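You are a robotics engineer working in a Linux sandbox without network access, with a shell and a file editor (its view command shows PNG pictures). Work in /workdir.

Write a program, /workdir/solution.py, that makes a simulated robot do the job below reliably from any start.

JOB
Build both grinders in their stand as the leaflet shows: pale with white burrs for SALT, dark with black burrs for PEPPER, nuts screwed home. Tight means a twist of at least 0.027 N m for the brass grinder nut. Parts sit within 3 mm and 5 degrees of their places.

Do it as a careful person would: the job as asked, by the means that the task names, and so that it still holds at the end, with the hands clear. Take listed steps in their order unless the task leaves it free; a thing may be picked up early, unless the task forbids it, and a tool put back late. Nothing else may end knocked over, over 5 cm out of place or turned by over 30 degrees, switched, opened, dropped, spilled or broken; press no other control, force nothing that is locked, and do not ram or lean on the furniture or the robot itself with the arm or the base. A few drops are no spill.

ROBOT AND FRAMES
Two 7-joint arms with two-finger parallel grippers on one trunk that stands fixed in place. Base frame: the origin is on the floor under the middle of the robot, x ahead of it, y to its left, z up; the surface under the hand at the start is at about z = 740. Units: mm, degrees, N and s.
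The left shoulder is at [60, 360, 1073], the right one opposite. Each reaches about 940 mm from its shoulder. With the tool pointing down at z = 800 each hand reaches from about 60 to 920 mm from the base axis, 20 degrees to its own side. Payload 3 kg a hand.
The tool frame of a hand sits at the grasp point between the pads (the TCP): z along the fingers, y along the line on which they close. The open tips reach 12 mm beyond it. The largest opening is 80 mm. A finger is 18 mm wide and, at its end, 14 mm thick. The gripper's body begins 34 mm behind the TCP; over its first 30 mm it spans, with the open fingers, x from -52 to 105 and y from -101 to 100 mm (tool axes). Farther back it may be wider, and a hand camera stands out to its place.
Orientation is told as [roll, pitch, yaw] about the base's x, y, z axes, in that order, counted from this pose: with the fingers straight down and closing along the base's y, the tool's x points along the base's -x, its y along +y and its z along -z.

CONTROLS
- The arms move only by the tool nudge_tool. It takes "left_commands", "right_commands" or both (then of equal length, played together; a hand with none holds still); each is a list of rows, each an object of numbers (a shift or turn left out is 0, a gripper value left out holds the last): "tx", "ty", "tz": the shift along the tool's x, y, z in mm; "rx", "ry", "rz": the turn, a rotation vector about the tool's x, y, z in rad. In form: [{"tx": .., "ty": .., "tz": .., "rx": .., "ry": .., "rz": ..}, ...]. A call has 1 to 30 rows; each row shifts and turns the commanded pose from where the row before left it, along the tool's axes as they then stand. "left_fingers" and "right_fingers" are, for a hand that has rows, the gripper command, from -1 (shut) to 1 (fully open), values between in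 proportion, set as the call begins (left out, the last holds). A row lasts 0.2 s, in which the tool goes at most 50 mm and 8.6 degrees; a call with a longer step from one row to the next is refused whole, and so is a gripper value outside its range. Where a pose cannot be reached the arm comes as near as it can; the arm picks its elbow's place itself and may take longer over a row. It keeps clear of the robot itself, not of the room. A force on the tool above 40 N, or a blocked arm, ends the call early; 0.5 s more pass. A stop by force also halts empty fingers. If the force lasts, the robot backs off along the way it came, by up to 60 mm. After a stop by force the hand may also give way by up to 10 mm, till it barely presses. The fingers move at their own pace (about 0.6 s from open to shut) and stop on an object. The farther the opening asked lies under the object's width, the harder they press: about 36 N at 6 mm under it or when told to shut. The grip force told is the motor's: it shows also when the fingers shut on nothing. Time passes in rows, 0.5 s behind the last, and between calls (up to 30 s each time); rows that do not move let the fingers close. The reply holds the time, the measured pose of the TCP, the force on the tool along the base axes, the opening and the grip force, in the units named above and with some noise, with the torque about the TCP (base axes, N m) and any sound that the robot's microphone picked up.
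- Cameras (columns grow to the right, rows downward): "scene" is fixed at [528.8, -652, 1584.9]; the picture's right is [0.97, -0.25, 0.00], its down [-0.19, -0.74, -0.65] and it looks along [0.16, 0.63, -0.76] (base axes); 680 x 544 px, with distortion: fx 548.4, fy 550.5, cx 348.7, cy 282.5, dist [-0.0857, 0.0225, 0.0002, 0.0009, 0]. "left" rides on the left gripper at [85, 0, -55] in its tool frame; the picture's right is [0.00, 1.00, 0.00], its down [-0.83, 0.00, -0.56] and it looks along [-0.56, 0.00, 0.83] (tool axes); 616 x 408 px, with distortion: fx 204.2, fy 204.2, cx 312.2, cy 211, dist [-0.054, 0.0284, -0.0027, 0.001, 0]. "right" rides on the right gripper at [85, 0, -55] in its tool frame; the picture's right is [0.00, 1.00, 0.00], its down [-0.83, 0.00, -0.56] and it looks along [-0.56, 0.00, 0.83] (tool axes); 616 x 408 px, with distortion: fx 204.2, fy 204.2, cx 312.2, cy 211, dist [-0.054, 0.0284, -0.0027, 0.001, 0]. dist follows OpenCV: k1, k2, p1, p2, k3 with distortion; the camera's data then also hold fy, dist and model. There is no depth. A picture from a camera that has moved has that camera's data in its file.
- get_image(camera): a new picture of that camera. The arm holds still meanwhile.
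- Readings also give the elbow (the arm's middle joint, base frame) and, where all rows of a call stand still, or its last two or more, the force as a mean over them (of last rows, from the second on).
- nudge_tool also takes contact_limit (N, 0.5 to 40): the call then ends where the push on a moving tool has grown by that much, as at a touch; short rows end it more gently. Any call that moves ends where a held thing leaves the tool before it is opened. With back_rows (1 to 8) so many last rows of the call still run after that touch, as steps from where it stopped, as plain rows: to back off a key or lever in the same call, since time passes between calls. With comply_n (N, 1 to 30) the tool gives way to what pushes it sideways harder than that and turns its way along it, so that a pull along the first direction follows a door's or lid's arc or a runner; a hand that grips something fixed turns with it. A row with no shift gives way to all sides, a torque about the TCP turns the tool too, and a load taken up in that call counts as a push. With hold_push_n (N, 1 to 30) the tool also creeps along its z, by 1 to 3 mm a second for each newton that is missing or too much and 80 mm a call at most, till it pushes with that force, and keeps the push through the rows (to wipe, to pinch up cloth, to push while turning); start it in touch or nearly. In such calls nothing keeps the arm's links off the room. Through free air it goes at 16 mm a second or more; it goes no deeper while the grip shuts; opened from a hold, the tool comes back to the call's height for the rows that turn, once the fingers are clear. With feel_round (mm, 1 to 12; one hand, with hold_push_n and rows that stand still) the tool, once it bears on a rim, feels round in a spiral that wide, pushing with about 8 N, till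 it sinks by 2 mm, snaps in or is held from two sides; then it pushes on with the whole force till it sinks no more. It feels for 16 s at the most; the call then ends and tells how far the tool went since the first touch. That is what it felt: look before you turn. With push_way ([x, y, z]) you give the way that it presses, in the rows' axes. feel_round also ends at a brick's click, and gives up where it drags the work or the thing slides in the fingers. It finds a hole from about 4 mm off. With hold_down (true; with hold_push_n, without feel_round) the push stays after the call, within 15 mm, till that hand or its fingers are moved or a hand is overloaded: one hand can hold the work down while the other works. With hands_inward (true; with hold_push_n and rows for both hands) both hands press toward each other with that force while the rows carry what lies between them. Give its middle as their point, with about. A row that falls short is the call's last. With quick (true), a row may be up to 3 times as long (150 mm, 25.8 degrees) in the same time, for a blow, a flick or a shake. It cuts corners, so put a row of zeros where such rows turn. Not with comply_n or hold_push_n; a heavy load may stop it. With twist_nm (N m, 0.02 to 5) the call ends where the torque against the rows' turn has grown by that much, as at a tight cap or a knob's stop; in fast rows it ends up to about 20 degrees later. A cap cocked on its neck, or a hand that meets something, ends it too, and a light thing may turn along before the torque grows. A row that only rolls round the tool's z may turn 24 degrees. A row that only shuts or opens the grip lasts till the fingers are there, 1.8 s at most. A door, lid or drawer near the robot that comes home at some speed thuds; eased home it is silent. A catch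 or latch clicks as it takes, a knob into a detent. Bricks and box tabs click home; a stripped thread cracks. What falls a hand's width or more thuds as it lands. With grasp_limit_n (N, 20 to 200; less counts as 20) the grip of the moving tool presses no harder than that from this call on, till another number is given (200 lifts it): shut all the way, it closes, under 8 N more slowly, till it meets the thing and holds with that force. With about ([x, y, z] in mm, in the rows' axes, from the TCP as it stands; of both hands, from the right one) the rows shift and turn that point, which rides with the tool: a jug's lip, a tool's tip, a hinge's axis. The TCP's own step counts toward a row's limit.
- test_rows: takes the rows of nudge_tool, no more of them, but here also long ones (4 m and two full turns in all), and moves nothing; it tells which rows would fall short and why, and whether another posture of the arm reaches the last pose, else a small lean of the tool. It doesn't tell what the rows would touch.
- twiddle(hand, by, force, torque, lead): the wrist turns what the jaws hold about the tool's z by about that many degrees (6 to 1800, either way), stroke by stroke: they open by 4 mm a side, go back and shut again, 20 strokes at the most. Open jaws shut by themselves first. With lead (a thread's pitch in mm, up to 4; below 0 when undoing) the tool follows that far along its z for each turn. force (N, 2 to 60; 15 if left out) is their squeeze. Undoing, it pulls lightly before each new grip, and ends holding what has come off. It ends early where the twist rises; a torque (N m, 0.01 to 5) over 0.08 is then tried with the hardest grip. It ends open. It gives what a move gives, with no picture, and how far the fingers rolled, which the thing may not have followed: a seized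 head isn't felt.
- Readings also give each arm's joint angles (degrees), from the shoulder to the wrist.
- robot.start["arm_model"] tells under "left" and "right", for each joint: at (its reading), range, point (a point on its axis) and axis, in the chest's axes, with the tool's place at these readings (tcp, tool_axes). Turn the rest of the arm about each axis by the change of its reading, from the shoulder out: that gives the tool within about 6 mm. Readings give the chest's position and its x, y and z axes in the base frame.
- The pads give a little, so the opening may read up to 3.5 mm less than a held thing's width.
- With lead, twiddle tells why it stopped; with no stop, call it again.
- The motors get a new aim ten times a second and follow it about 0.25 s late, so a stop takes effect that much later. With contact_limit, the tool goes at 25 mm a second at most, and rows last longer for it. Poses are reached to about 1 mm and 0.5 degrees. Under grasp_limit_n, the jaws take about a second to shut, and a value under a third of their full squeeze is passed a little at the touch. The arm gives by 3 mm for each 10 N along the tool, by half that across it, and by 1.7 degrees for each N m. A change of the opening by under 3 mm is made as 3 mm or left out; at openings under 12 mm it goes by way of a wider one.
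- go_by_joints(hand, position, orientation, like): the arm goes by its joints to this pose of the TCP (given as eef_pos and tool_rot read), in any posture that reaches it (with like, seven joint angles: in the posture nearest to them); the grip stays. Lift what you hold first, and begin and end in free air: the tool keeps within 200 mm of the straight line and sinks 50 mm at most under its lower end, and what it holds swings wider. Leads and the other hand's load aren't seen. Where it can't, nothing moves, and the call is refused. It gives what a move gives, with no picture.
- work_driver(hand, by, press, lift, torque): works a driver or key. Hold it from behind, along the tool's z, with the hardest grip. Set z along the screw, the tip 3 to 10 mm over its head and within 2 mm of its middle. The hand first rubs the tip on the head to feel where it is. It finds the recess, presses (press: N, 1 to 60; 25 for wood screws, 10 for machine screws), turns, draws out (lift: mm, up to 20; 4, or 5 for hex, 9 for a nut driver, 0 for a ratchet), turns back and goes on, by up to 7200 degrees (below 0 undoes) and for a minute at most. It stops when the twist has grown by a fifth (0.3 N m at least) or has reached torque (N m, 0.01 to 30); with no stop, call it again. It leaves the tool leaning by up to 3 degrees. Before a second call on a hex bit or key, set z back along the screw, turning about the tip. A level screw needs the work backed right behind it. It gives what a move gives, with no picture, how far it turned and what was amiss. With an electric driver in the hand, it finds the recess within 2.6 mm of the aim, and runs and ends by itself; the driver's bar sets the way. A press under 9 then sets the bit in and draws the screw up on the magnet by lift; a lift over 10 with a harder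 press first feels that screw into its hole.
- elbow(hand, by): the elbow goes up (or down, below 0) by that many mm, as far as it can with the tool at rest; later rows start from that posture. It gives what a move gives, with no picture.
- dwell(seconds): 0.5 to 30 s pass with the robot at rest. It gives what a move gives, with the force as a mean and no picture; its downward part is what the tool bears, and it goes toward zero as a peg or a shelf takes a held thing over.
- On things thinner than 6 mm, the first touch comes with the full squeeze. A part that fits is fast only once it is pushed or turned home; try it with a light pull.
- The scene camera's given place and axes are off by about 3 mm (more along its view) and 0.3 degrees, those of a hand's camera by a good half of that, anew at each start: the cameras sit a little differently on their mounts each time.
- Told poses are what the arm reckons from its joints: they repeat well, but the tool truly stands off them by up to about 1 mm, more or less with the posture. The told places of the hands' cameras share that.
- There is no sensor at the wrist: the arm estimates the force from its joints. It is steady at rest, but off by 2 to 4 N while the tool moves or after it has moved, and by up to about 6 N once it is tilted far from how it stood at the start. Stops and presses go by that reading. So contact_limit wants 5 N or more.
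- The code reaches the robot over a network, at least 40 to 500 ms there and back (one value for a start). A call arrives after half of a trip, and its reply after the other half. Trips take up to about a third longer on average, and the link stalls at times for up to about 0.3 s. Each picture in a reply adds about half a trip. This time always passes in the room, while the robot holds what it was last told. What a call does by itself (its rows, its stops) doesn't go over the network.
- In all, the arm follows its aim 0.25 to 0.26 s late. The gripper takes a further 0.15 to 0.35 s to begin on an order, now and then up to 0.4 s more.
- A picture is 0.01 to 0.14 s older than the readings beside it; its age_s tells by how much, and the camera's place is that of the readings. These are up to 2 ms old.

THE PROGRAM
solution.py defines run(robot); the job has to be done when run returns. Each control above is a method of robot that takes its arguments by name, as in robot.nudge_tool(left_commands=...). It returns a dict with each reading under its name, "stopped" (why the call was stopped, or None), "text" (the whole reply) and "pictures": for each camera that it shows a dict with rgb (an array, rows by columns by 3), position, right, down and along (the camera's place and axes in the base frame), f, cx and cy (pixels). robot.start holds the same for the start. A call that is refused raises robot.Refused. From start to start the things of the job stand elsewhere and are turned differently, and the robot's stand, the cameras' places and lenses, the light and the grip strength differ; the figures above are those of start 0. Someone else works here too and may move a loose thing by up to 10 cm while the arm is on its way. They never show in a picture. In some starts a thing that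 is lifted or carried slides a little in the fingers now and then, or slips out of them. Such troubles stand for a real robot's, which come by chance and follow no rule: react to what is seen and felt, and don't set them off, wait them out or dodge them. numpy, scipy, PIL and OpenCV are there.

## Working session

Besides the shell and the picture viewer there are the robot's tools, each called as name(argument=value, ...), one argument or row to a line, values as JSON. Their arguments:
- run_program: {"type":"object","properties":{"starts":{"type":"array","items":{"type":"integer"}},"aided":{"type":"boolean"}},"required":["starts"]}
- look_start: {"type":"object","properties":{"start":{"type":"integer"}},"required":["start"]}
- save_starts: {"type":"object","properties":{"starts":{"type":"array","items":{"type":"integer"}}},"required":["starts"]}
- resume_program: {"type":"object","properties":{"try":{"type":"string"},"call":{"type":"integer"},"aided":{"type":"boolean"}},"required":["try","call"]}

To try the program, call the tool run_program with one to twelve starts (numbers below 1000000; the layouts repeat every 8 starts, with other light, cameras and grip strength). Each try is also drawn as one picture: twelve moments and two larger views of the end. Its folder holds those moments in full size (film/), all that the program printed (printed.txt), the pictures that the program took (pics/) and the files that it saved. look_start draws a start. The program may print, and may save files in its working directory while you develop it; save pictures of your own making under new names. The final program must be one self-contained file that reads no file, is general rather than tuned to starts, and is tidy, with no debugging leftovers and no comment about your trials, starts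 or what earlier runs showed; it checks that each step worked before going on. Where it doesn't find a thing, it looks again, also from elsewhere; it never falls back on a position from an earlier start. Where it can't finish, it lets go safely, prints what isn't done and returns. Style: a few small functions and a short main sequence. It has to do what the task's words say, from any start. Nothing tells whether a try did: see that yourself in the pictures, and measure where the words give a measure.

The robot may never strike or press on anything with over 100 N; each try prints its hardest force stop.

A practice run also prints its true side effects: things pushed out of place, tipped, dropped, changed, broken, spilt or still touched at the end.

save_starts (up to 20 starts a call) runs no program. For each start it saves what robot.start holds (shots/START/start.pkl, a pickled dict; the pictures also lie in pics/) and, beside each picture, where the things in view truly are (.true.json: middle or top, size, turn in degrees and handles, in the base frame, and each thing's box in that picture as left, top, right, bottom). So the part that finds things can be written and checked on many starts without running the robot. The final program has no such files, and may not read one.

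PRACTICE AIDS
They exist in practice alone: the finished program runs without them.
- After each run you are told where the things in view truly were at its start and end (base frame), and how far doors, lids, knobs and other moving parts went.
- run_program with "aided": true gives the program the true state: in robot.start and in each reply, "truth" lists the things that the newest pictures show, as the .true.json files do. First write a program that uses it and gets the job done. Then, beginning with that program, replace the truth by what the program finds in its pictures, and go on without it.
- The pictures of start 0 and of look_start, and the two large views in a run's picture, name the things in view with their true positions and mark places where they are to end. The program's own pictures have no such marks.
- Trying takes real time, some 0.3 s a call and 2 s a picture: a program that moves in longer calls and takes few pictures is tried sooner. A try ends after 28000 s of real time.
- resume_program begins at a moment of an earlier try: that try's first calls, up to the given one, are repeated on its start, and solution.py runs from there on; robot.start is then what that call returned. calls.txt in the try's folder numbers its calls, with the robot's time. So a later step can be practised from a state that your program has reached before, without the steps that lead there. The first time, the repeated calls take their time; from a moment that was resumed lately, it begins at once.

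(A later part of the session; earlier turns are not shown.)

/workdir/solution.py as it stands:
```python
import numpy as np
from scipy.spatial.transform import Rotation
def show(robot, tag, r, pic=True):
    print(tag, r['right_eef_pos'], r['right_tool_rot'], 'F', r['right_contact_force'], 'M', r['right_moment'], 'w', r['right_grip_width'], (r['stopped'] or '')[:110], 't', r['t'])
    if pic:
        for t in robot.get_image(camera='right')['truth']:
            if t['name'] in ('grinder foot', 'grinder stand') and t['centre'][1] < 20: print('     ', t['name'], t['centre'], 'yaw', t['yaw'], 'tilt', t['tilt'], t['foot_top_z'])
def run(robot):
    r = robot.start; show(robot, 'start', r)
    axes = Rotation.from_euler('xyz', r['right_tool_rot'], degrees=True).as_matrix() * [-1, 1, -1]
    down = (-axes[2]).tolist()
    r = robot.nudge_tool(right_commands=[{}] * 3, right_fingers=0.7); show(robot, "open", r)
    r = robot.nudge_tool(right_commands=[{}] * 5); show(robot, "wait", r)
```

```bash
cd /workdir && cat dev/see.py
```

```text
import contextlib
import functools
import itertools
from typing import NamedTuple

import cv2
import numpy as np
from scipy.spatial.transform import Rotation

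TABLE = 740.0
X, Y, Z, ROLL, PITCH, YAW = np.eye(6)


class Part(NamedTuple):
    """How a part is handled. The heights are those of its underside."""
    width: float  # where it is gripped
    tips: float  # how far above its underside the fingertips are
    entry: float  # where it meets what it goes onto
    stop: float  # how far down a straight push takes it
    seat: float  # where it ends
    leans: tuple  # least, best and greatest lean of the hand


PARTS = {
    'foot': Part(54, 9.5, 762, 754, 754, (0, 10, 45)),
    'shaft': Part(7, 104, 770, 759, 759, (0, 25, 45)),
    'ring': Part(34, 3.5, 902, 862, 770, (0, 20, 40)),
    'spring': Part(14, 4.5, 902, 860, 785, (0, 20, 40)),
    'body': Part(50, 70, 776, 770, 770, (45, 45, 45)),
    'crown': Part(52, 9, 902, 890, 853, (0, 15, 40)),
    'nut': Part(20, 3.5, 902, 897.5, 897.5, (0, 15, 40)),
}

# For a part that has fallen over: the tilts at which it can lie, and the heights along it where it can be gripped.
RESTS = {
    'foot': (0, 90, 180), 'shaft': (60, 70, 80, 87, 94, 102), 'ring': (0, 90), 'spring': (0, 90), 'body': (0, 92, 180),
    'crown': (0, 39, 60, 90, 115, 138, 180), 'nut': (0, 46, 89, 180),
}
GRIPS = {
    'foot': (9,), 'shaft': (45, 65, 85, 105, 120), 'ring': (9, 13), 'spring': (11, 15), 'body': (10, 51, 80),
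    'crown': (22,), 'nut': (8, 11),
}

# Half sections of the round parts: (radius, height), up the outside and down the bore.
PROFILE = {
    'foot': [(27, 0), (27, 16), (21, 16), (21, 22), (18, 22), (18, 16), (5, 16), (5, 0)],
    'shaft': [(4, 0), (4, 14), (12, 14), (7.4, 29), (3.8, 29), (3.8, 131), (2.6, 131), (2.6, 141), (1.2, 143), (0, 143), (0, 0)],
    'ring': [(16.6, 0), (16.6, 18), (13.2, 18), (13.2, 0)],
    'spring': [(7, 0), (7, 22), (5.4, 22), (5.4, 0)],
    'body': [(27, 0), (27, 19), (21.5, 46), (21.5, 57), (25, 80), (24.5, 90), (12.5, 90), (12.5, 30), (23, 20), (23, 0)],
    'crown': [(11, 0), (11, 7), (20.5, 7), (26.7, 17.7), (26.7, 27), (23.8, 32), (14.4, 39), (4.5, 39), (3.7, 0)],
    'nut': [(5.5, 0), (5.5, 4.5), (9.7, 4.5), (9.7, 14.2), (5.5, 17), (0, 17), (0, 9), (3, 9), (3, 0)],
}
POCKET = [(39, 0), (39, 22), (27.5, 22), (27.5, 14), (0, 14), (0, 0)]
POCKETS = np.array([(-50, 0, 0), (50, 0, 0)])

# Colours against the table top: (lightness, warmth, yellowness).
TINT = {
    'table': (-0.15, -0.02, 0), 'stand': (0.09, 0.34, -0.01), 'block': (-0.4, 0.92, 0.04), 'steel': (0.02, 0.25, -0.03),
    'white': (0.25, 0.3, -0.01), 'black': (-1.9, -0.1, -0.02), 'dusky': (-1.15, 0.15, -0.03),
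    'pale': (-0.05, 0.75, 0.05), 'dark': (-0.85, 0.65, -0.07), 'brass': (-0.2, 1.2, 0.24),
}

# How each part looks from above: rings of (inner radius, outer radius, colour).
LOOKS = {
    'foot': 2 * [[(7, 25, 'steel'), (20, 26, 'solid'), (30, 35, 'table')]],
    'shaft': [[(0, 9, burr), (16, 22, 'block')] for burr in ('white', 'dusky')],
    'ring': [[(13, 16, 'white'), (0, 8, 'dusky'), (20, 25, 'table')], [(0, 12, 'black'), (20, 25, 'table')]],
    'spring': 2 * [[(0, 5, 'dusky'), (9, 15, 'table')]],
    'body': [[(0, 22, wood), (22, 27, 'solid'), (31, 36, 'table')] for wood in ('pale', 'dark')],
    'crown': [[(0, 22, wood), (22, 27, 'solid'), (30, 35, 'table')] for wood in ('pale', 'dark')],
    'nut': 2 * [[(0, 7, 'brass'), (13, 18, 'table')]],
}
CELL = 2.0
GRID = np.stack(np.meshgrid(np.arange(560, 1060, CELL), np.arange(-540, 540, CELL), TABLE, indexing='ij'), -1)[:, :, 0]


def turn(degrees):
    return Rotation.from_euler('z', degrees, degrees=True).as_matrix()


def slanted(heading, tilt):
    """Axes whose z is tilted toward heading. A lie is [x, y, z, heading, tilt] of a part's underside and axis."""
    return Rotation.from_euler('ZY', [heading, tilt], degrees=True).as_matrix()


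def upright(place, height, heading=0):
    return np.r_[place[:2], height, heading, 0]


def size(kind):
    """Radius and height of a part."""
    return np.max(PROFILE[kind], axis=0)


def middle_of(kind, lie):
    return lie[:3] + slanted(*lie[3:])[:, 2] * size(kind)[1] / 2


def resting(kind, spot, heading, tilt):
    """The lie of a part on the table with its middle over spot."""
    lie = np.array([0, 0, TABLE - (PROFILE[kind] @ slanted(0, abs(tilt))[2, ::2]).min(), heading, tilt])
    lie[:2] = spot[:2] - middle_of(kind, lie)[:2]
    return lie


@functools.cache
def sections(kind):
    """(radius, height) at short steps up the outside of a part."""
    outside = np.array(PROFILE[kind][:np.argmax(PROFILE[kind], axis=0)[1] + 1], float)
    return np.vstack([np.linspace(a, b, int((b - a)[1] / 6) + 2) for a, b in itertools.pairwise(outside)])


def columns(kind, lie, least=0):
    """Upright cylinders (x, y, radius, top) that cover a part, or its sections of at least this radius."""
    axes = slanted(*lie[3:])
    radius, height = sections(kind)[sections(kind)[:, 0] >= least].T
    narrow = np.maximum(radius * abs(axes[2, 2]), 3)
    side = np.linspace(-1, 1, 11)[:, None] * (radius - narrow).clip(0)
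    x, y, z = np.moveaxis(lie[:3] + side[..., None] * axes[:, 1] + height[:, None] * axes[:, 2], -1, 0)
    top = z + abs(axes[2, 0]) * np.sqrt(radius ** 2 - side ** 2)
    return np.unique(np.stack([x, y, narrow + 0 * x, top], -1).reshape(-1, 4).round(1), axis=0)


def gaps(points, obstacles):
    """How far each point is from the nearest of the upright cylinders (x, y, radius, top)."""
    beside = np.hypot(points[:, :1] - obstacles[:, 0], points[:, 1:2] - obstacles[:, 1]) - obstacles[:, 2]
    return np.maximum(beside, points[:, 2:3] - obstacles[:, 3]).min(1, initial=np.inf)


def hand_boxes(opening):
    """Fingertips, finger bases, palm, fittings, camera and wrist as (low, high) corners in the tool frame."""
    gap = opening / 2
    finger = np.array([[(-10, gap, -8), (9, gap + 14, 12)], [(-11, gap + 6, -34), (11, gap + 27, -8)]])
    rest = [[(-22, -103, -65), (22, 103, -34)], [(-31, -103, -103), (31, 103, -65)], [(-52, -17, -73), (-28, 17, -37)],
            [(78, -15, -78), (110, 15, -43)], [(30, -6, -90), (80, 6, -60)], [(-45, -92, -175), (45, 92, -103)],
            [(-75, -75, -260), (75, 75, -175)]]
    return np.vstack([finger, np.sort(finger * [1, -1, 1], axis=1), rest])


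class View:
    """A picture of a hand camera, with the place of the hand that took it."""

    def __init__(self, picture, tcp, axes, opening, offset):
        self.picture, self.tcp, self.axes, self.opening = picture, tcp, axes, opening
        self.eye = np.array(picture['position']) + axes @ offset
        self.screens = []  # level discs (x, y, z, radius) that hide what lies behind them
        self.frame = np.array([picture['right'], picture['down'], picture['along']])
        image = cv2.GaussianBlur(picture['rgb'].astype(np.float32), (0, 0), 0.6) + 3
        blueness = image[..., 2] / image[..., 0]
        self.image = image / np.median(image[blueness >= np.quantile(blueness, 0.7)], axis=0)

    def project(self, points):
        p, (k1, k2, p1, p2, k3) = self.picture, self.picture['dist']
        local = (points - self.eye) @ self.frame.T
        x, y = np.moveaxis(local[..., :2] / np.maximum(local[..., 2:], 1), -1, 0)
        r2 = x * x + y * y
        bend = 1 + r2 * (k1 + r2 * (k2 + r2 * k3)) + 2 * (p1 * y + p2 * x)
        return np.stack([(x * bend + p2 * r2) * p['f'] + p['cx'], (y * bend + p1 * r2) * p['fy'] + p['cy']], -1)

    def shows(self, points):
        """Which points lie in the picture, and not behind the fingers, the palm or one of the screens."""
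        pixels = self.project(points)
        seen = ((pixels > 4) & (pixels < np.array(self.image.shape[1::-1]) - 5)).all(-1)
        eye, ray = (self.eye - self.tcp) @ self.axes, (points - self.eye) @ self.axes + 1e-9
        for low, high in hand_boxes(self.opening)[:5]:
            a, b = (low - self.opening / 40 - eye) / ray, (high + self.opening / 40 - eye) / ray
            seen &= np.minimum(a, b).max(-1).clip(0) > np.maximum(a, b).min(-1).clip(max=1)
        for *middle, radius in self.screens:
            share = (middle[2] - self.eye[2]) / (points[..., 2:] - self.eye[2])
            seen &= np.linalg.norm(self.eye + share * (points - self.eye) - middle, axis=-1) > radius
        return seen

    def colour(self, pixels):
        return cv2.remap(self.image, pixels.astype(np.float32), None, cv2.INTER_LINEAR)

    def tint(self, points):
        mix = [[1 / 3, 1, -0.5], [1 / 3, 0, 1], [1 / 3, -1, -0.5]]
        return np.log(self.colour(self.project(points)).clip(0.01)) @ mix


def likeness(tints, name):
    spread = np.add((0.45, 0.12, 0.07), 0.12 * np.abs(TINT[name]))
    return np.exp(-0.5 * (((tints - TINT[name]) / spread) ** 2).sum(-1))


def segments(*corners):
    """Edge samples (point, direction) along a chain of straight lines."""
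    edges = []
    for a, b in itertools.pairwise(np.array(corners, float)):
        length = np.linalg.norm(b - a)
        along = np.arange(0.5, length, max(1.2, length / 60))[:, None] / length
        edges.append(np.c_[a + along * (b - a), 0 * along + (b - a) / length])
    return np.vstack(edges)


def creases(profile, eye):
    """Edge samples (point, direction) on the silhouette and the sharp rims of a round part, as seen from eye."""
    shape = np.array([profile[-1], *profile, profile[0]], float)
    angle = np.linspace(0, 2 * np.pi, 72, endpoint=False)
    outward = np.c_[np.cos(angle), np.sin(angle), 0 * angle]
    around = np.cross([0, 0, 1], outward)
    points = shape[:, :1, None] * outward + shape[:, 1:, None] * [0, 0, 1]
    normal = np.cross(around, np.diff(points, axis=0))
    normal /= np.linalg.norm(normal, axis=-1, keepdims=True)
    facing = ((eye - points[:-1]) * normal).sum(-1) > 0
    sharp = (normal[1:] * normal[:-1]).sum(-1) < 0.78
    thinned = np.arange(72) % np.where(shape[1:-1, :1] < 0.4 * shape[:, 0].max(), 2, 1) == 0
    i, j = np.nonzero(thinned & ((facing[1:] != facing[:-1]) | (facing[1:] & sharp)))
    sides = [segments(*points[k + 1:k + 3, n]) for k, n in np.argwhere(facing[1:] != np.roll(facing[1:], 1, 1))]
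    edges = np.vstack([np.c_[points[i + 1, j], around[j]], *sides])
    return edges[edges[:, :2].any(1)]


def outline(profiles, eye):
    """The edge samples that eye can see of round parts on one axis."""
    edges = np.vstack([creases(profile, eye) for profile in profiles])
    solid = np.zeros((400, 80), np.uint8)
    for profile in profiles:
        cv2.fillPoly(solid, [np.int32(2 * np.array(profile) + 0.5)], 1)
    ray = eye - edges[:, :3]
    path = edges[:, :3] + np.arange(1, 90)[:, None, None] * ray / np.linalg.norm(ray, axis=1)[:, None]
    cells = np.float32(2 * np.dstack([np.hypot(path[..., 0], path[..., 1]), path[..., 2]]))
    return edges[~cv2.remap(cv2.erode(solid, np.ones((3, 3))), cells, None, cv2.INTER_NEAREST).any(0)]


def contrast(view, edges, base, moves, soft=0.25):
    """For each small move (shift, turn) of the edges about base, how plainly the picture shows each edge sample."""
    if len(edges) < 10:
        return np.zeros((len(moves), 0))
    run = view.project(base + edges[:, :3] + edges[:, 3:]) - view.project(base + edges[:, :3])
    across = 0.8 * run[:, ::-1] * [1, -1] / np.linalg.norm(run, axis=1)[:, None]
    turned = edges[:, :3] @ Rotation.from_rotvec(-moves[:, 3:], degrees=True).as_matrix()
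    pixels = view.project(base + turned + moves[:, None, :3])
    step = np.linalg.norm(view.colour(pixels + across) - view.colour(pixels - across), axis=-1)
    return step / (step + soft)


def search(score, ways, steps):
    """The best mix of the given ways, each used between -1 and 1 times, and its score."""
    grid = np.array(list(itertools.product(np.linspace(-1, 1, 2 * steps + 1), repeat=len(ways)))) @ ways
    near = np.array(list(itertools.product((0, -1, 1), repeat=len(ways)))) @ ways / steps
    best = grid[score(grid).argmax()]
    for size in 0.7 ** np.arange(2, 10):
        values = score(best + size * near)
        best = best + size * near[values.argmax()]
    return best, values.max()


def fit(views, edges_for, base, ways, steps=8):
    """The move that lays a thing's edges best on the pictures, and how well (0 to 1)."""
    models = [(view, edges_for(view.eye - base)) for view in views]
    models = [(view, edges[view.shows(base + edges[:, :3])]) for view, edges in models]

    def score(moves):
        marks = np.hstack([contrast(view, edges, base, moves) for view, edges in models])
        return marks.sum(1) / max(marks.shape[1], 40)

    return search(score, np.array(ways), steps)


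def part_edges(kind, lie, eye):
    """The edge samples of a part that eye can see, both counted from the part's middle."""
    axes, half = slanted(*lie[3:]), Z * size(kind)[1] / 2
    return (outline([PROFILE[kind]], eye @ axes + half[:3]) - half) @ np.kron(np.eye(2), axes.T)


def locate(views, kind, lie, ways, steps=8):
    """How a part lies, looked for round lie in the given ways (X is along its heading), and the fit."""
    middle, headed = middle_of(kind, lie), np.kron(np.eye(2), turn(lie[3]))
    move, quality = fit(views, functools.partial(part_edges, kind, lie), middle, ways @ headed.T, steps)
    lie = lie + np.r_[0, 0, 0, move @ YAW, move @ headed @ PITCH]
    lie[:3] += middle + move[:3] - middle_of(kind, lie)
    return lie, quality


def locate_held(view, kind, lie, lifted):
    """How a held part lies, judged by its rims, and the fit. Once lifted, it may have slid down in the fingers."""
    def rims(eye):
        edges = part_edges(kind, lie, eye)
        return edges[abs(edges[:, 5]) < 0.3]

    middle = middle_of(kind, lie)
    along, across = 1.5 * np.array([X, Y]) @ np.kron(np.eye(2), turn(lie[3]).T)
    move, quality = fit([view], rims, middle, [along, across], 6)
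    slide, better = fit([view], rims, middle - (0, 0, 7), [across, 7 * Z], 7)
    if lifted and slide[2] < 5.5 and better > quality - 0.04:
        move, quality = slide - 7 * Z, better
    return shifted(lie, *move[:3]), quality


def wrong_end_up(views, kind, lie):
    """Whether the pictures speak against this lie: a nut's top is dark if it stands on its head, and only then."""
    if kind != 'nut' or 20 < abs(lie[4]) < 160:
        return False
    top = middle_of(kind, lie) + [[(0, 0, 7.5)]]
    return (np.median([view.tint(top)[0, 0, 0] for view in views]) < -1.4) != (abs(lie[4]) > 90)


def examine(views, kind, spot, heading):
    """Tries all the ways in which a part can rest at spot, and returns the best lie and its fit."""
    def evidence(found):
        lie, quality = found
        samples = sum(len(part_edges(kind, lie, view.eye - middle_of(kind, lie))) for view in views)
        return 0 if wrong_end_up(views, kind, lie) else (quality - 0.2) * samples ** 0.5

    length = size(kind)[1]
    turns = range(0, 360, 15) if length < 50 else (-8, 0, 8, 172, 180, 188)
    lies = [resting(kind, spot, heading + angle, tilt) for tilt in RESTS[kind] for angle in (turns if tilt % 180 else [0])]
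    rough = sorted((locate(views, kind, lie, [max(7, length / 7) * X, 7 * Y, 5 * YAW], 3) for lie in lies), key=evidence)
    slid = [locate(views, kind, lie, [np.r_[slanted(0, lie[4])[:, 2], 0, 0, 0] * length / 3], 20) for lie, _ in rough[-6:]]
    lie, quality = max((locate(views, kind, lie, [2 * X, 2 * Y, 2 * Z, 3 * PITCH, 3 * YAW], 1) for lie, _ in slid), key=evidence)
    return resting(kind, middle_of(kind, lie), 0, 0) if abs(lie[4]) < 20 else lie, quality


def camera_offset(view):
    """How far the camera sits off its told place, in the tool frame, from where it sees the finger pads."""
    pad = np.array([(8.5, 2, 9.3), (8.5, 9.5, 9.3), (8.5, 9.5, -4.8), (-10.6, 9.5, -4.8), (-10.6, 0, -4.8)])
    pad[:, 1] += view.opening / 2
    edges = np.vstack([segments(*(pad * [1, side, 1]) @ view.axes.T) for side in (1, -1)])
    move, _ = search(lambda moves: contrast(view, edges, view.tcp, moves, 0.6).mean(1), 7 * np.array([X, Y, Z]), 9)
    return -move[:3] @ view.axes


def plan_view(views, height):
    """A level cut through the things from straight above: a map for each colour, and for where there is anything."""
    layers, cells = [], GRID + (0, 0, height)
    for view in views:
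        ray = cells - view.eye
        seen = view.shows(cells) & (np.hypot(ray[..., 0], ray[..., 1]) < -1.05 * ray[..., 2])
        layers.append(np.where(seen[..., None], view.tint(cells), np.nan))
    layers = np.ma.masked_invalid(layers)
    tints, hidden = np.ma.median(layers, axis=0).filled(0), likeness(layers, 'table') < 0.3
    plan = {name: likeness(tints, name) for name in TINT}
    plan['hidden'] = hidden.mean(0).filled(0)  # the share of the pictures that do not show bare table
    plan['solid'] = 1.0 * (plan['hidden'] == 1)
    plan['table'] = 1 - plan['solid']
    return plan


def covered(obstacles, margin):
    """The map of the cells that lie within margin of the upright cylinders."""
    mask = np.zeros(GRID.shape[:2])
    for x, y, radius, _ in np.int32((obstacles + (-GRID[0, 0, 0], -GRID[0, 0, 1], margin, 0)) / CELL + 0.5).tolist():
        cv2.circle(mask, (y, x), radius, 1, -1)
    return mask


def match(plan, patches):
    """How well each cell fits the middle of a pattern of (mask, colour) patches."""
    return np.prod([cv2.filter2D(plan[tint], -1, mask / mask.sum()).clip(0) for mask, tint in patches], axis=0)


def stack_edges(kinds, eye):
    """The edge samples of a pocket of the stand with these parts in their places."""
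    edges = outline([POCKET] + [np.add(PROFILE[kind], (0, PARTS[kind].seat - TABLE)) for kind in kinds], eye)
    return edges[np.hypot(edges[:, 0], edges[:, 1]) < 30]


def shows_last(view, pocket, kinds):
    """Whether the last of these parts is in a pocket: its edges must be plainer than those that it would hide."""
    move, _ = fit([view], functools.partial(stack_edges, kinds), pocket, [2.5 * X, 2.5 * Y, 1.5 * Z], 2)
    stacks = [stack_edges(stack, view.eye - pocket) for stack in (kinds, kinds[:-1])]
    full, bare = (edges[view.shows(pocket + edges[:, :3])] for edges in stacks)
    apart = np.linalg.norm(full[:, None, :3] - bare[:, :3], axis=-1) > 0.5
    own, hidden = (contrast(view, edges, pocket, move[None]).sum() / max(len(edges), 1)
                   for edges in (full[apart.all(1)], bare[apart.all(0)]))
    least = max(0.8 * hidden if kinds[-1] == 'spring' else hidden, 0.24)
    say('   shows', kinds[-1], f'{own:.2f} {hidden:.2f}', '!! ABSENT' * bool(own <= least))  #D
    return own > least


def fit_stand(views, middle, yaw, built):
    """The stand's middle and direction, from its rim and from what is built in its pockets, and the fit."""
    rim = segments(*[turn(yaw) @ (105 * u, 44 * v, 22) for u, v in ((1, 1), (-1, 1), (-1, -1), (1, -1), (1, 1))])
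    pockets = POCKETS @ turn(yaw).T

    def edges_for(eye):
        return np.vstack([rim] + [stack_edges(kinds, eye - at) + np.r_[at, 0, 0, 0] for kinds, at in zip(built, pockets)])

    move, quality = fit(views, edges_for, middle, [6 * X, 6 * Y, 3 * YAW], 4)
    return middle + move[:3], yaw + move[5], quality


def find_stand(views, plan, built):
    """The stand's middle, the direction from its SALT pocket (white dot) to its PEPPER pocket, and the fit."""
    cells = np.stack(np.mgrid[-64:65, -64:65], -1) * CELL
    found = []
    for yaw in range(0, 180, 4):
        u, v = np.moveaxis(abs(cells @ turn(yaw)[:2, :2]), -1, 0)
        beyond = np.maximum(u - 105, v - 44)
        score = match(plan, [((beyond < -2) & (np.hypot(u - 50, v) > 31), 'stand'), (abs(beyond - 7) < 4, 'table')])
        found.append((score.max(), yaw, score.argmax()))
    _, yaw, cell = max(found)
    middle, yaw, _ = fit_stand(views, GRID.reshape(-1, 3)[cell], yaw, [[], []])

    def marks(yaw):
        dots = middle + np.array([[(-92, -31, 22), (92, -31, 22)]]) @ turn(yaw).T
        return np.median([view.tint(dots)[0, :, 0] @ [1, -1] for view in views if view.shows(dots).all()] or 0)

    return fit_stand(views, middle, max((yaw, yaw - 180), key=marks), built)


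def nearest(views, place, count=4):
    return sorted(views, key=lambda view: np.linalg.norm(view.eye - place[:3]))[:count]


def peaks(score, least):
    """The cells of the highest peaks of a map."""
    for _ in range(4):
        cell = np.unravel_index(score.argmax(), score.shape)
        if score[cell] > least:
            yield cell
        score = score * (np.linalg.norm(GRID - GRID[cell], axis=-1) > 25)


def seen_standing(views, plan, kind, i):
    """The likeliest places where a part stands, as (merit, lie)."""
    radius = np.hypot(*np.mgrid[-22:23, -22:23]) * CELL
    score = match(plan, [((radius >= inner) & (radius <= outer), tint) for inner, outer, tint in LOOKS[kind][i]])
    for cell in peaks(score, 0.14):
        lie = upright(GRID[cell], TABLE + 7 * (kind == 'shaft'))
        lie, quality = locate(nearest(views, lie), kind, lie, [7 * X, 7 * Y], 5)
        if quality > 0.38:
            yield quality * score[cell], lie


def seen_lying(views, plan, known, kind, i):
    """The likeliest places where a part lies, outside the map of what is known, as (merit, lie)."""
    fresh = (plan['hidden'] - known).clip(0)
    maps = {'colour': plan[LOOKS[kind][i][0][2]], 'fresh': fresh, 'free': 1 - fresh}
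    cells, scores = np.mgrid[-42:43, -42:43, :1].reshape(3, -1).T * CELL, []
    for heading in range(0, 360, 6):
        lie = resting(kind, np.zeros(2), heading, 90)
        whole, bulk = (gaps(cells, columns(kind, lie, least)).reshape(85, 85) for least in (0, size(kind)[0] / 2))
        scores.append(match(maps, [(bulk < 0, 'colour'), (whole < 0, 'fresh'), (abs(whole - 9) < 3, 'free')]))
    score, heading = np.max(scores, axis=0), 6 * np.argmax(scores, axis=0)
    for cell in peaks(score, 0.04):
        lie, quality = examine(nearest(views, GRID[cell]), kind, GRID[cell], heading[cell])
        if quality > 0.35:
            yield quality * score[cell], lie


def gone(view, kind, lie):
    """Whether the picture plainly shows bare table where a part was."""
    radius, height = max(PROFILE[kind])
    points = lie[:3] + [slanted(*lie[3:]) @ turn(angle) @ (0.7 * radius, 0, height) for angle in range(0, 360, 15)]
    ray = lie[:3] - view.eye
    plain = np.hypot(*ray[:2]) < -ray[2] and view.shows(points).all()
    return plain and (likeness(view.tint(points[None]), 'table') > 0.4).mean() > 0.65


def present(views, kind, lie, span=2):
    """Whether the pictures show a part in this lie."""
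    views = nearest(views, lie)
    return locate(views, kind, lie, [span * X, span * Y, span * Z], 2)[1] > 0.33 and not gone(views[0], kind, lie)
```

```bash
cd /workdir && ls runs | tail -30 && python - <<'E'
import glob,re
for f in sorted(glob.glob('runs/0[2-4]*/dev.txt')):
    cur=None; out=[]
    for l in open(f):
        if 'PLAN' in l:
            cur=[] if "('foot'" in l and 'table' not in l else None
            if cur is not None: out.append(cur)
        elif cur is not None and ' push ' in l: cur.append(l.split()[2])
        elif cur is not None and 'shows foot' in l: cur.append('own='+l.split()[3]+'/'+l.split()[4])
    if any(len(o)>2 for o in out): print(f[5:18], [' '.join(o[:14])+(' ...%d '%len(o)+o[-1] if len(o)>14 else '') for o in out])
E
```

```text
033_start43
034_start44
034_start45
034_start46
034_start47
034_start48
034_start49
034_start50
034_start51
034_start52
034_start53
034_start54
034_start55
035_start47
035_start51
035_start53
036_start47
036_start51
036_start53
037_start10
037_start11
037_start12
037_start13
037_start8
037_start9
038_start11
039_start11
040_start11
041_start11
042_start11
027_start11/d ['4.1 3.9 4.3 -0.3', '', '0.3']
027_start12/d ['-0.2', '6.8 6.6 6.7 6.5 0.2']
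027_start9/de ['', '5.9 6.4 5.6 -0.1', '0.3']
028_start17/d ['', '', '', '0.2', '6.1 7.3 0.1']
028_start19/d ['', '0.2', '6.7 6.0 5.4 4.0 2.8 3.0 4.4 4.4 4.1 3.3 4.6 1.7']
028_start21/d ['-0.2', '4.3 6.9 6.5 5.5 0.4']
029_start17/d ['', '-0.0 own=0.50/0.31', '6.9 5.9 5.3 4.7 4.3 4.7 4.8 6.7 5.5 5.5 4.8 4.4 4.3 5.7 ...23 0.4']
035_start47/d ['0.5 own=0.52/0.37 own=0.18/0.35 own=0.26/0.26']
035_start51/d ['own=0.28/0.35 own=0.28/0.35 own=0.28/0.36 own=0.28/0.36 own=0.28/0.35 own=0.28/0.37']
036_start51/d ['-0.0 own=0.47/0.29', '3.5 -0.1 own=0.50/0.33']
037_start11/d ['0.1 own=0.49/0.35', '6.0 6.0 6.1 5.0 4.0 4.4 4.1 2.8 4.4 2.8 4.8 4.4 3.0 4.1 ...50 4.5', '4.2 2.9 3.8 5.0 1.0 own=0.52/0.33']
037_start13/d ['0.4 own=0.46/0.30', '5.9 4.4 4.7 4.3 4.1 4.3 3.7 3.6 4.3 5.8 4.1 4.1 3.3 4.3 ...19 own=0.49/0.34']
```

```bash
cd /workdir && for r in runs/03[89]_* runs/04*; do echo == $r; ls $r/pics | tr '\n' ' '; echo; cat $r/printed.txt | cut -c1-220 | head -30; done; cat dev/clean.py
```

```text
== runs/038_start11
110_right.json 110_right.png 113_right.json 113_right.png 115_right.json 115_right.png 117_right.json 117_right.png 120_right.json 120_right.png 
start [767.9, -52.2, 782.9] [-0.1, 9.9, -146.5] F [2.4, 0.1, 0.6] M [0.04, 0.49, 0.11] w 51.8 stopped in row 7 (right hand): the force on the tool changed by as much as was asked; the commanded pose now l t 113.7
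      grinder stand [751.0, -5.0, 751.0] yaw -72.0 tilt 0 [740.0, 762.0]
      grinder foot [768.0, -53.0, 771.0] yaw -103.0 tilt 0 [760.0, 782.0]
push 6 [768.0, -51.8, 781.0] [0.2, 10.0, -146.5] F [0.0, -1.6, 4.6] M [-0.08, 0.32, 0.06] w 51.8  t 116.0
      grinder stand [752.0, -5.0, 751.0] yaw -72.0 tilt 0 [740.0, 762.0]
      grinder foot [768.0, -53.0, 769.0] yaw -103.0 tilt 0 [758.0, 780.0]
push 12 [768.0, -51.7, 780.9] [0.4, 10.2, -146.5] F [-4.1, -3.3, 11.5] M [-0.14, 0.27, 0.07] w 51.8  t 118.2
      grinder stand [752.0, -5.0, 751.0] yaw -72.0 tilt 0 [740.0, 762.0]
      grinder foot [768.0, -53.0, 769.0] yaw -103.0 tilt 0 [758.0, 780.0]
push 20 [768.6, -51.2, 776.6] [0.5, 10.4, -146.4] F [-6.8, -2.8, 19.0] M [-0.18, 0.18, 0.14] w 52.0  t 120.4
      grinder stand [752.0, -5.0, 751.0] yaw -72.0 tilt 0 [740.0, 762.0]
      grinder foot [767.0, -53.0, 768.0] yaw -102.0 tilt 4 [754.0, 781.0]
open [768.5, -51.2, 776.1] [0.5, 10.4, -146.4] F [2.4, -0.7, -0.2] M [0.15, 0.22, 0.12] w 68.0  t 122.6
      grinder stand [752.0, -5.0, 751.0] yaw -72.0 tilt 0 [740.0, 762.0]
      grinder foot [768.0, -53.0, 765.0] yaw -102.0 tilt 0 [754.0, 776.0]
== runs/039_start11
156_right.json 156_right.png 159_right.json 159_right.png 161_right.json 161_right.png 163_right.json 163_right.png 165_right.json 165_right.png 
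start [766.9, -52.4, 779.7] [-0.2, 9.7, -146.9] F [2.1, -0.8, 0.5] M [0.17, 0.26, 0.15] w 51.7 stopped in row 11 (right hand): the force on the tool changed by as much as was asked; the commanded pose now  t 162.2
      grinder stand [752.0, -5.0, 751.0] yaw -72.0 tilt 0 [740.0, 762.0]
      grinder foot [767.0, -53.0, 768.0] yaw -102.0 tilt 8 [752.0, 784.0]
push 6 [766.8, -52.4, 779.6] [-0.2, 9.7, -146.9] F [0.4, -1.1, 3.9] M [0.18, 0.21, 0.15] w 51.7  t 164.4
      grinder stand [752.0, -5.0, 751.0] yaw -72.0 tilt 0 [740.0, 762.0]
      grinder foot [767.0, -53.0, 768.0] yaw -102.0 tilt 8 [752.0, 784.0]
push 12 [766.8, -52.3, 779.6] [-0.1, 9.8, -146.9] F [-3.5, -3.3, 11.8] M [0.04, 0.41, 0.14] w 51.7  t 166.6
      grinder stand [752.0, -5.0, 751.0] yaw -72.0 tilt 0 [740.0, 762.0]
      grinder foot [767.0, -53.0, 768.0] yaw -102.0 tilt 8 [752.0, 784.0]
push 20 [767.7, -51.8, 776.3] [-0.1, 9.7, -146.9] F [3.4, 0.8, 0.2] M [-0.02, 0.37, 0.06] w 51.8 stopped in row 4 (right hand): the force on the tool passed its limit at 40 N (the readings are from after the t 168.0
      grinder stand [751.0, -5.0, 751.0] yaw -72.0 tilt 0 [740.0, 762.0]
      grinder foot [767.0, -53.0, 765.0] yaw -102.0 tilt 0 [754.0, 776.0]
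open [767.4, -52.0, 775.6] [0.0, 9.6, -146.9] F [3.5, 1.2, 0.3] M [-0.09, 0.44, 0.04] w 67.9 stopped in row 1 (right hand): the force on the tool passed its limit at 40 N (the readings are from after the t 169.0
      grinder stand [751.0, -5.0, 751.0] yaw -72.0 tilt 0 [740.0, 762.0]
      grinder foot [766.0, -53.0, 765.0] yaw -102.0 tilt 0 [754.0, 776.0]
== runs/040_start11
111_right.json 111_right.png 113_right.json 113_right.png 115_right.json 115_right.png 
start [767.9, -52.2, 782.9] [-0.1, 9.9, -146.5] F [2.4, 0.1, 0.6] M [0.04, 0.49, 0.11] w 51.8 stopped in row 7 (right hand): the force on the tool changed by as much as was asked; the commanded pose now l t 113.7
      grinder stand [751.0, -5.0, 751.0] yaw -72.0 tilt 0 [740.0, 762.0]
      grinder foot [768.0, -53.0, 771.0] yaw -103.0 tilt 0 [760.0, 782.0]
open [768.3, -51.2, 783.8] [0.3, 10.2, -146.5] F [2.6, 0.7, -0.6] M [-0.09, 0.29, 0.09] w 67.9  t 115.4
      grinder stand [751.0, -5.0, 751.0] yaw -72.0 tilt 0 [740.0, 762.0]
      grinder foot [767.0, -53.0, 765.0] yaw -103.0 tilt 0 [754.0, 776.0]
wait [768.4, -51.3, 783.8] [0.3, 10.2, -146.5] F [2.6, 0.7, -0.7] M [-0.08, 0.27, 0.09] w 67.9  t 117.0
      grinder stand [751.0, -5.0, 751.0] yaw -72.0 tilt 0 [740.0, 762.0]
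      grinder foot [767.0, -53.0, 765.0] yaw -103.0 tilt 0 [754.0, 776.0]
== runs/041_start11
157_right.json 157_right.png 159_right.json 159_right.png 161_right.json 161_right.png 
start [766.9, -52.4, 779.7] [-0.2, 9.7, -146.9] F [2.1, -0.8, 0.5] M [0.17, 0.26, 0.15] w 51.7 stopped in row 11 (right hand): the force on the tool changed by as much as was asked; the commanded pose now  t 162.2
      grinder stand [752.0, -5.0, 751.0] yaw -72.0 tilt 0 [740.0, 762.0]
      grinder foot [767.0, -53.0, 768.0] yaw -102.0 tilt 8 [752.0, 784.0]
open [766.9, -52.4, 779.7] [-0.2, 9.7, -146.9] F [3.0, -1.0, -0.3] M [0.22, 0.25, 0.12] w 67.7  t 163.8
      grinder stand [752.0, -5.0, 751.0] yaw -72.0 tilt 0 [740.0, 762.0]
      grinder foot [767.0, -53.0, 765.0] yaw -103.0 tilt 0 [754.0, 776.0]
wait [766.9, -52.4, 779.7] [-0.2, 9.7, -146.9] F [3.0, -1.0, -0.3] M [0.22, 0.26, 0.12] w 67.7  t 165.6
      grinder stand [752.0, -5.0, 751.0] yaw -72.0 tilt 0 [740.0, 762.0]
      grinder foot [767.0, -53.0, 765.0] yaw -103.0 tilt 0 [754.0, 776.0]
== runs/042_start11
132_right.json 132_right.png 134_right.json 134_right.png 136_right.json 136_right.png 
start [769.3, -50.8, 781.9] [0.2, 10.0, -146.3] F [2.5, -1.1, -1.9] M [0.21, 0.19, 0.11] w 51.8 stopped in row 12 (right hand): the force on the tool changed by as much as was asked; the commanded pose now  t 134.8
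      grinder stand [752.0, -5.0, 751.0] yaw -72.0 tilt 0 [740.0, 762.0]
      grinder foot [769.0, -51.0, 771.0] yaw -102.0 tilt 8 [755.0, 786.0]
open [769.2, -50.8, 781.8] [0.2, 10.0, -146.3] F [2.4, -1.1, -0.9] M [0.21, 0.19, 0.12] w 67.8  t 136.4
      grinder stand [752.0, -5.0, 751.0] yaw -72.0 tilt 0 [740.0, 762.0]
      grinder foot [769.0, -51.0, 769.0] yaw -102.0 tilt 9 [752.0, 786.0]
wait [769.2, -50.8, 781.7] [0.2, 10.0, -146.3] F [2.4, -1.2, -0.9] M [0.23, 0.18, 0.11] w 67.8  t 138.1
      grinder stand [752.0, -5.0, 751.0] yaw -72.0 tilt 0 [740.0, 762.0]
      grinder foot [769.0, -51.0, 769.0] yaw -102.0 tilt 9 [752.0, 786.0]
"""Views from the pictures of a run without a log."""
import sys,glob,json,os,cv2,numpy as np
sys.path.insert(0,'/workdir'); sys.path.insert(0,'/workdir/dev')
import solution as S
S.say=lambda *a:None
np.set_printoptions(precision=2,suppress=True,linewidth=200)
CAM=np.array([[0,1,0],[-0.829,0,-0.559],[-0.559,0,0.829]])
class Run:
    def __init__(s,run):
        s.fs=sorted(glob.glob(f'/workdir/runs/{run}/pics/*.png'),key=lambda f:int(os.path.basename(f).split('_')[0]))
        s.off={};s.cam={}
        for side in ('left','right'):
            p=s.pic(f'/workdir/runs/{run}/pics/000_{side}.png'); axes=np.diag([-1.,1,-1])
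            s.cam[side]=np.array([p['right'],p['down'],p['along']])@axes
            s.off[side]=S.camera_offset(S.View(p,np.array(p['position'])-axes@[85,0,-55],axes,80,np.zeros(3)))
    def pic(s,f):
        p=json.load(open(f[:-3]+'json')); p['rgb']=cv2.imread(f)[...,::-1].copy(); p['f']=p.get('f',p.get('fx')); return p
    def view(s,k,opening=80):
        f=s.fs[k]; side='left' if 'left' in os.path.basename(f) else 'right'; p=s.pic(f)
        axes=np.array([p['right'],p['down'],p['along']]).T@s.cam[side]
        v=S.View(p,np.array(p['position'])-axes@[85,0,-55],axes,opening,s.off[side])
        v.pose=np.r_[v.tcp,np.degrees(np.arctan2(axes[0,1],-axes[1,1])),np.degrees(np.arctan2(axes[2,0],-axes[2,2]))]
        return v
def draw(v,kind,lie,colour=(0,0,255),im=None,z=4):
    m=S.middle_of(kind,lie); e=S.part_edges(kind,lie,v.eye-m); e=e[v.shows(m+e[:,:3])]
    if im is None: im=cv2.resize(v.picture['rgb'][...,::-1],None,fx=z,fy=z,interpolation=cv2.INTER_CUBIC)
    for x,y in v.project(m+e[:,:3]): cv2.circle(im,(int((x+.5)*z),int((y+.5)*z)),1,colour,-1)
    return im
```

```bash
cd /workdir && for r in 037_start11 037_start13 028_start21 027_start12 027_start9 028_start17 036_start51; do echo == $r; awk '/PLAN/{p=($0~/foot/ && $0!~/table/)} p' runs/$r/dev.txt | cut -c1-170 | grep -E 'push|watch|stand|PLAN' | awk '/push/{n++; if(n>8) next} /PLAN/{n=0} {print}' | tail -16; done; sed -n 1,5p runs/037_start11/calls.txt; sed -n 85,100p runs/037_start11/calls.txt | cut -c1-250
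```

```text
== 037_start11
142      push 4.0 [767.5 -51.7 781.   33.3   9.9] [ 0.5  1.5 -0.7]
150      push 4.4 [769.  -51.8 781.4  33.3  10.3] [ 2.4 -3.   0. ]
155      push 4.1 [768.2 -50.8 781.1  33.8  10.6] [ 1.1 -1.7 -1.8]
162      push 2.8 [767.  -52.5 779.8  33.1   9.7] [ 2.1 -0.8  0.5]
516 SURVEY stand [751.5  -4.8 740. ] -72.4 0.53 max err 1.7 clutter 596
516 PLAN ('foot', 1) right [629.9 -88.7 762.9  25.5  10. ] [766.6 -52.4 776.9  33.5  10. ]  [  0.    0.  -22.9] 10
536    watch q 0.46 w 51.8 slid 0.0 err [-1.   0.8  0.1] t0
542    watch q 0.47 w 51.8 slid 0.0 err [-0.8  0.8 -0.1] t1
542      stand [-0.3  0.7] -0.1 0.59
546    watch q 0.50 w 51.8 slid 0.0 err [-0.7  1.3  0.6] t0
546      stand [-0.2 -0.5] 0.1 0.55
551      push 4.2 [766.9 -52.6 780.6  33.3  10.1] [ 1.4 -2.   0.6]
556      push 2.9 [766.4 -52.2 779.3  33.3  10. ] [ 1.7 -0.8 -0.6]
562      push 3.8 [766.  -53.1 780.2  33.2   9.8] [ 2.5 -0.2  1.2]
567      push 5.0 [766.5 -52.2 781.4  33.5  10.1] [ 2.7 -1.6 -1.7]
575      push 1.0 [765.7 -52.4 777.4  33.6   9.5] [ 2.4 -0.7  0.5]
== 037_start13
78      stand [-0.1 -0.4] -0.0 0.62
83      push 0.4 [734.   38.7 777.2 -25.7   9.8] [ 0.3 -0.6  1.9]
100 PLAN ('foot', 1) right [ 624.  -179.4  762.9   17.8   10. ] [769.  -53.9 776.9  33.3  10. ]  [  0.    0.  -22.9] 10
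112    watch q 0.48 w 53.0 slid 0.0 err [-0.8  1.1 -0.1] t0
118    watch q 0.46 w 53.0 slid 0.0 err [-0.9  0.6 -0.4] t0
118      stand [-0.3  1.5] 0.2 0.58
123    watch q 0.50 w 53.0 slid 0.0 err [-0.7  1.   0.1] t1
123      stand [ 0.  -0.3] 0.1 0.56
130      push 5.9 [770.2 -52.6 782.2  33.4  10.1] [1.2 1.3 1.2]
135      push 4.4 [769.3 -53.  780.7  33.   10.1] [1.3 1.8 2.3]
143      push 4.7 [770.6 -53.7 781.   33.6   9.7] [2.  0.5 0.2]
152      push 4.3 [771.4 -52.2 780.6  33.    9.7] [3.3 1.8 1.1]
160      push 4.1 [769.8 -52.8 780.4  33.    9.7] [1.4 1.9 1.1]
165      push 4.3 [771.2 -53.9 780.6  33.5  10.3] [1.5 0.8 0.4]
170      push 3.7 [769.2 -52.9 780.   33.4  10. ] [ 2.8 -1.3  1.2]
177      push 3.6 [769.9 -54.  779.9  33.4   9.6] [3.4 1.3 2.4]
== 028_start21
50 PLAN ('foot', 0) left [637.  165.6 762.9 -28.6  10. ] [733.3  39.6 776.9 -25.5  10. ]  [  0.    0.  -22.9] 10
72      stand [ 0.  -0.5] -0.2 0.66
77      stand [-0.1 -0.2] -0.1 0.61
85      push -0.2 [732.8  38.4 776.9 -25.5  10.5] [-0.3 -0.8  3.8]
133 SURVEY stand [751.4  -6.9 740. ] -69.2 0.52 max err 1.5 clutter 652 !! MISSING ('foot', 0)
165 PLAN ('foot', 1) right [ 623.9 -182.6  762.9   17.5   10. ] [769.1 -53.7 776.9  23.4  10. ]  [  0.    0.  -22.9] 10
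186      stand [0.2 0.6] 0.3 0.6
192      stand [-0.1 -0.3] -0.0 0.55
197      push 4.3 [770.6 -53.9 781.1  23.4  10.2] [-0.6  0.3  0.1]
203      push 6.9 [770.7 -54.  783.7  23.4  10.1] [-0.8  0.9  0. ]
208      push 6.5 [770.4 -52.8 783.3  22.9  10.1] [-0.5  0.5 -0.6]
216      push 5.5 [769.9 -53.2 782.3  23.4  10.1] [ 0.4 -0.5 -1.1]
225      push 0.4 [769.6 -54.  777.2  23.5  10.2] [3.2 0.9 5.6]
280 SURVEY stand [750.9  -6.9 740. ] -69.3 0.46 max err 1.5 clutter 656 !! MISSING ('foot', 1)
== 027_start12
45 PLAN ('foot', 0) left [696.6 144.7 763.4  11.3  15. ] [815.5   4.1 777.4 -25.2  15. ]  [  0.    0.  -23.4] 15
66      stand [ 0.2 -0.1] -0.1 0.72
70      stand [-0.1 -0.5] 0.1 0.67
78      push -0.2 [816.    3.1 777.7 -25.1  15. ] [ 0.1  0.1 -0.4]
90 PLAN ('foot', 1) right [ 654.2 -127.4  762.9   -8.6   10. ] [776.3 -88.4 776.9  20.8  10. ]  [  0.    0.  -22.9] 10
110      stand [0.2 0.2] 0.1 0.56
114      stand [ 0.  -0.2] 0.0 0.53
121      push 6.8 [777.5 -88.9 783.6  20.9  10.1] [-0.4  0.8 -0.8]
128      push 6.6 [778.4 -89.2 783.4  20.4   9.8] [-1.1  0.4 -0.6]
134      push 6.7 [778.  -88.5 783.5  20.9  10. ] [ 1.   0.4 -1.5]
141      push 6.5 [776.2 -87.8 783.3  20.9   9.9] [ 0.  -0.1 -0.7]
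150      push 0.2 [776.9 -88.7 777.   20.9  10. ] [-0.7  0.5  0.5]
== 027_start9
43 PLAN ('foot', 0) left [664.7 177.5 762.9 -16.8  10. ] [782.7  43.4 776.9 -23.7  10. ]  [  0.    0.  -22.9] 10
125 SURVEY stand [758.5  -0.4 740. ] -119.0 0.58 max err 2.2 clutter 626
125 PLAN ('foot', 0) left [714.4 135.8 762.9  -8.9  10. ] [782.7  43.4 776.9 -23.7  10. ]  [  0.    0.  -22.9] 10
152      stand [-0.4 -1.5] -0.0 0.68
156      stand [-0.2  0.3] 0.1 0.63
162      push 5.9 [782.2  42.1 782.4 -23.7  10.1] [ 0.2 -0.3 -1.5]
168      push 6.4 [782.7  42.1 782.9 -23.7  10.1] [-1.   0.2  0.2]
174      push 5.6 [782.3  42.5 782.1 -23.6  10.3] [-0.7 -0.1 -1.3]
180      push -0.1 [782.   41.9 776.4 -23.7  10. ] [-1.3 -0.6  0.7]
191 PLAN ('foot', 1) right [ 625.8 -185.9  762.9   17.1   10. ] [733.6 -45.3 776.9  25.   10. ]  [  0.    0.  -22.9] 10
207      stand [0.2 1.8] -0.1 0.61
211      stand [ 0.  -0.7] 0.1 0.56
218      push 0.3 [732.8 -44.8 777.1  24.9  10. ] [0.8 0.  1.5]
== 028_start17
164 PLAN ('foot', 0) left [665.1 177.  762.9 -16.8  10. ] [783.3  44.1 776.9 -23.6  10. ]  [  0.    0.  -22.9] 10
282 SURVEY stand [759.2   0.4 740. ] -118.7 0.58 max err 2.2 clutter 630
282 PLAN ('foot', 0) left [666.5 177.8 762.9 -16.7  10. ] [783.2  44.2 776.9 -23.6  10. ]  [  0.    0.  -22.9] 10
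400 SURVEY stand [759.4   0.3 740. ] -118.6 0.58 max err 2.2 clutter 628
400 PLAN ('foot', 0) left [664.8 175.4 762.9 -17.   10. ] [783.4  44.2 776.9 -23.6  10. ]  [  0.    0.  -22.9] 10
430      stand [-0.5  0.7] 0.1 0.71
435      stand [-0.1 -0.9] -0.0 0.64
442      push 0.2 [783.4  43.5 775.8 -23.5   9.8] [-0.9 -0.3  1.6]
490 SURVEY stand [759.2   0.1 740. ] -118.8 0.49 max err 2.2 clutter 631 !! MISSING ('foot', 0)
524 PLAN ('foot', 1) right [ 626.2 -186.9  762.9   17.    10. ] [735.1 -43.7 776.9  25.1  10. ]  [  0.    0.  -22.9] 10
544      stand [-0.3 -1. ] -0.0 0.59
549      stand [-0.2 -0.3] -0.0 0.53
556      push 6.1 [735.1 -45.3 783.1  25.3  10.1] [-1.5  0.3  2.7]
564      push 7.3 [737.3 -45.7 784.3  25.3  10. ] [-0.3 -2.3  2.3]
570      push 0.1 [735.2 -45.7 777.1  25.3  10. ] [ 1.3 -0.7  2.2]
622 SURVEY stand [759.3  -0.1 740. ] -118.6 0.43 max err 2.2 clutter 632 !! MISSING ('foot', 1)
== 036_start51
53 PLAN ('foot', 0) left [624.1 142.6 762.9 -21.1  10. ] [736.5  44.4 776.9 -25.   10. ]  [  0.    0.  -22.9] 10
70    watch q 0.43 w 53.0 slid 0.0 err [0.2 0.6 0.2] t0
76    watch q 0.47 w 53.0 slid 0.0 err [-0.8  0.4  0.3] t0
76      stand [ 0.7 -1. ] 0.0 0.67
81    watch q 0.48 w 53.0 slid 0.0 err [ 0.3  0.7 -0.3] t0
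81      stand [-0.4 -0.1] -0.1 0.63
90      push -0.0 [735.7  42.8 777.7 -25.   10.1] [ 1.1 -0.5  0.3]
108 PLAN ('foot', 1) right [627.2 -87.9 762.9  25.6  10. ] [766.8 -52.1 776.9  33.5  10. ]  [  0.    0.  -22.9] 10
124    watch q 0.51 w 51.5 slid 0.0 err [-0.2  1.1 -0.2] t0
130    watch q 0.48 w 51.5 slid 0.0 err [-0.2  1.3 -0.3] t0
130      stand [-1.2  0.8] 0.5 0.58
135    watch q 0.52 w 51.5 slid 0.0 err [-0.8  0.8 -0.3] t1
135      stand [ 0.3 -0.5] -0.1 0.55
142      push 3.5 [768.1 -51.9 780.9  33.7  10.2] [-0.5  0.2  1.3]
150      push -0.1 [767.6 -51.2 777.3  33.7  10.1] [-0.2 -0.7 -0.1]
1 6.2 s nudge_tool
2 12.1 s nudge_tool
3 12.1 s get_image
4 13.7 s nudge_tool
5 13.8 s get_image
85 108.9 s nudge_tool
86 109.8 s nudge_tool
87 110.8 s nudge_tool
88 111.7 s nudge_tool
89 113.7 s nudge_tool
90 114.7 s nudge_tool
91 115.6 s nudge_tool
92 116.6 s nudge_tool
93 117.5 s nudge_tool
94 118.5 s nudge_tool
95 121.1 s nudge_tool
96 122.0 s nudge_tool
97 123.0 s nudge_tool
98 123.9 s nudge_tool
99 124.9 s nudge_tool
100 127.2 s nudge_tool
```

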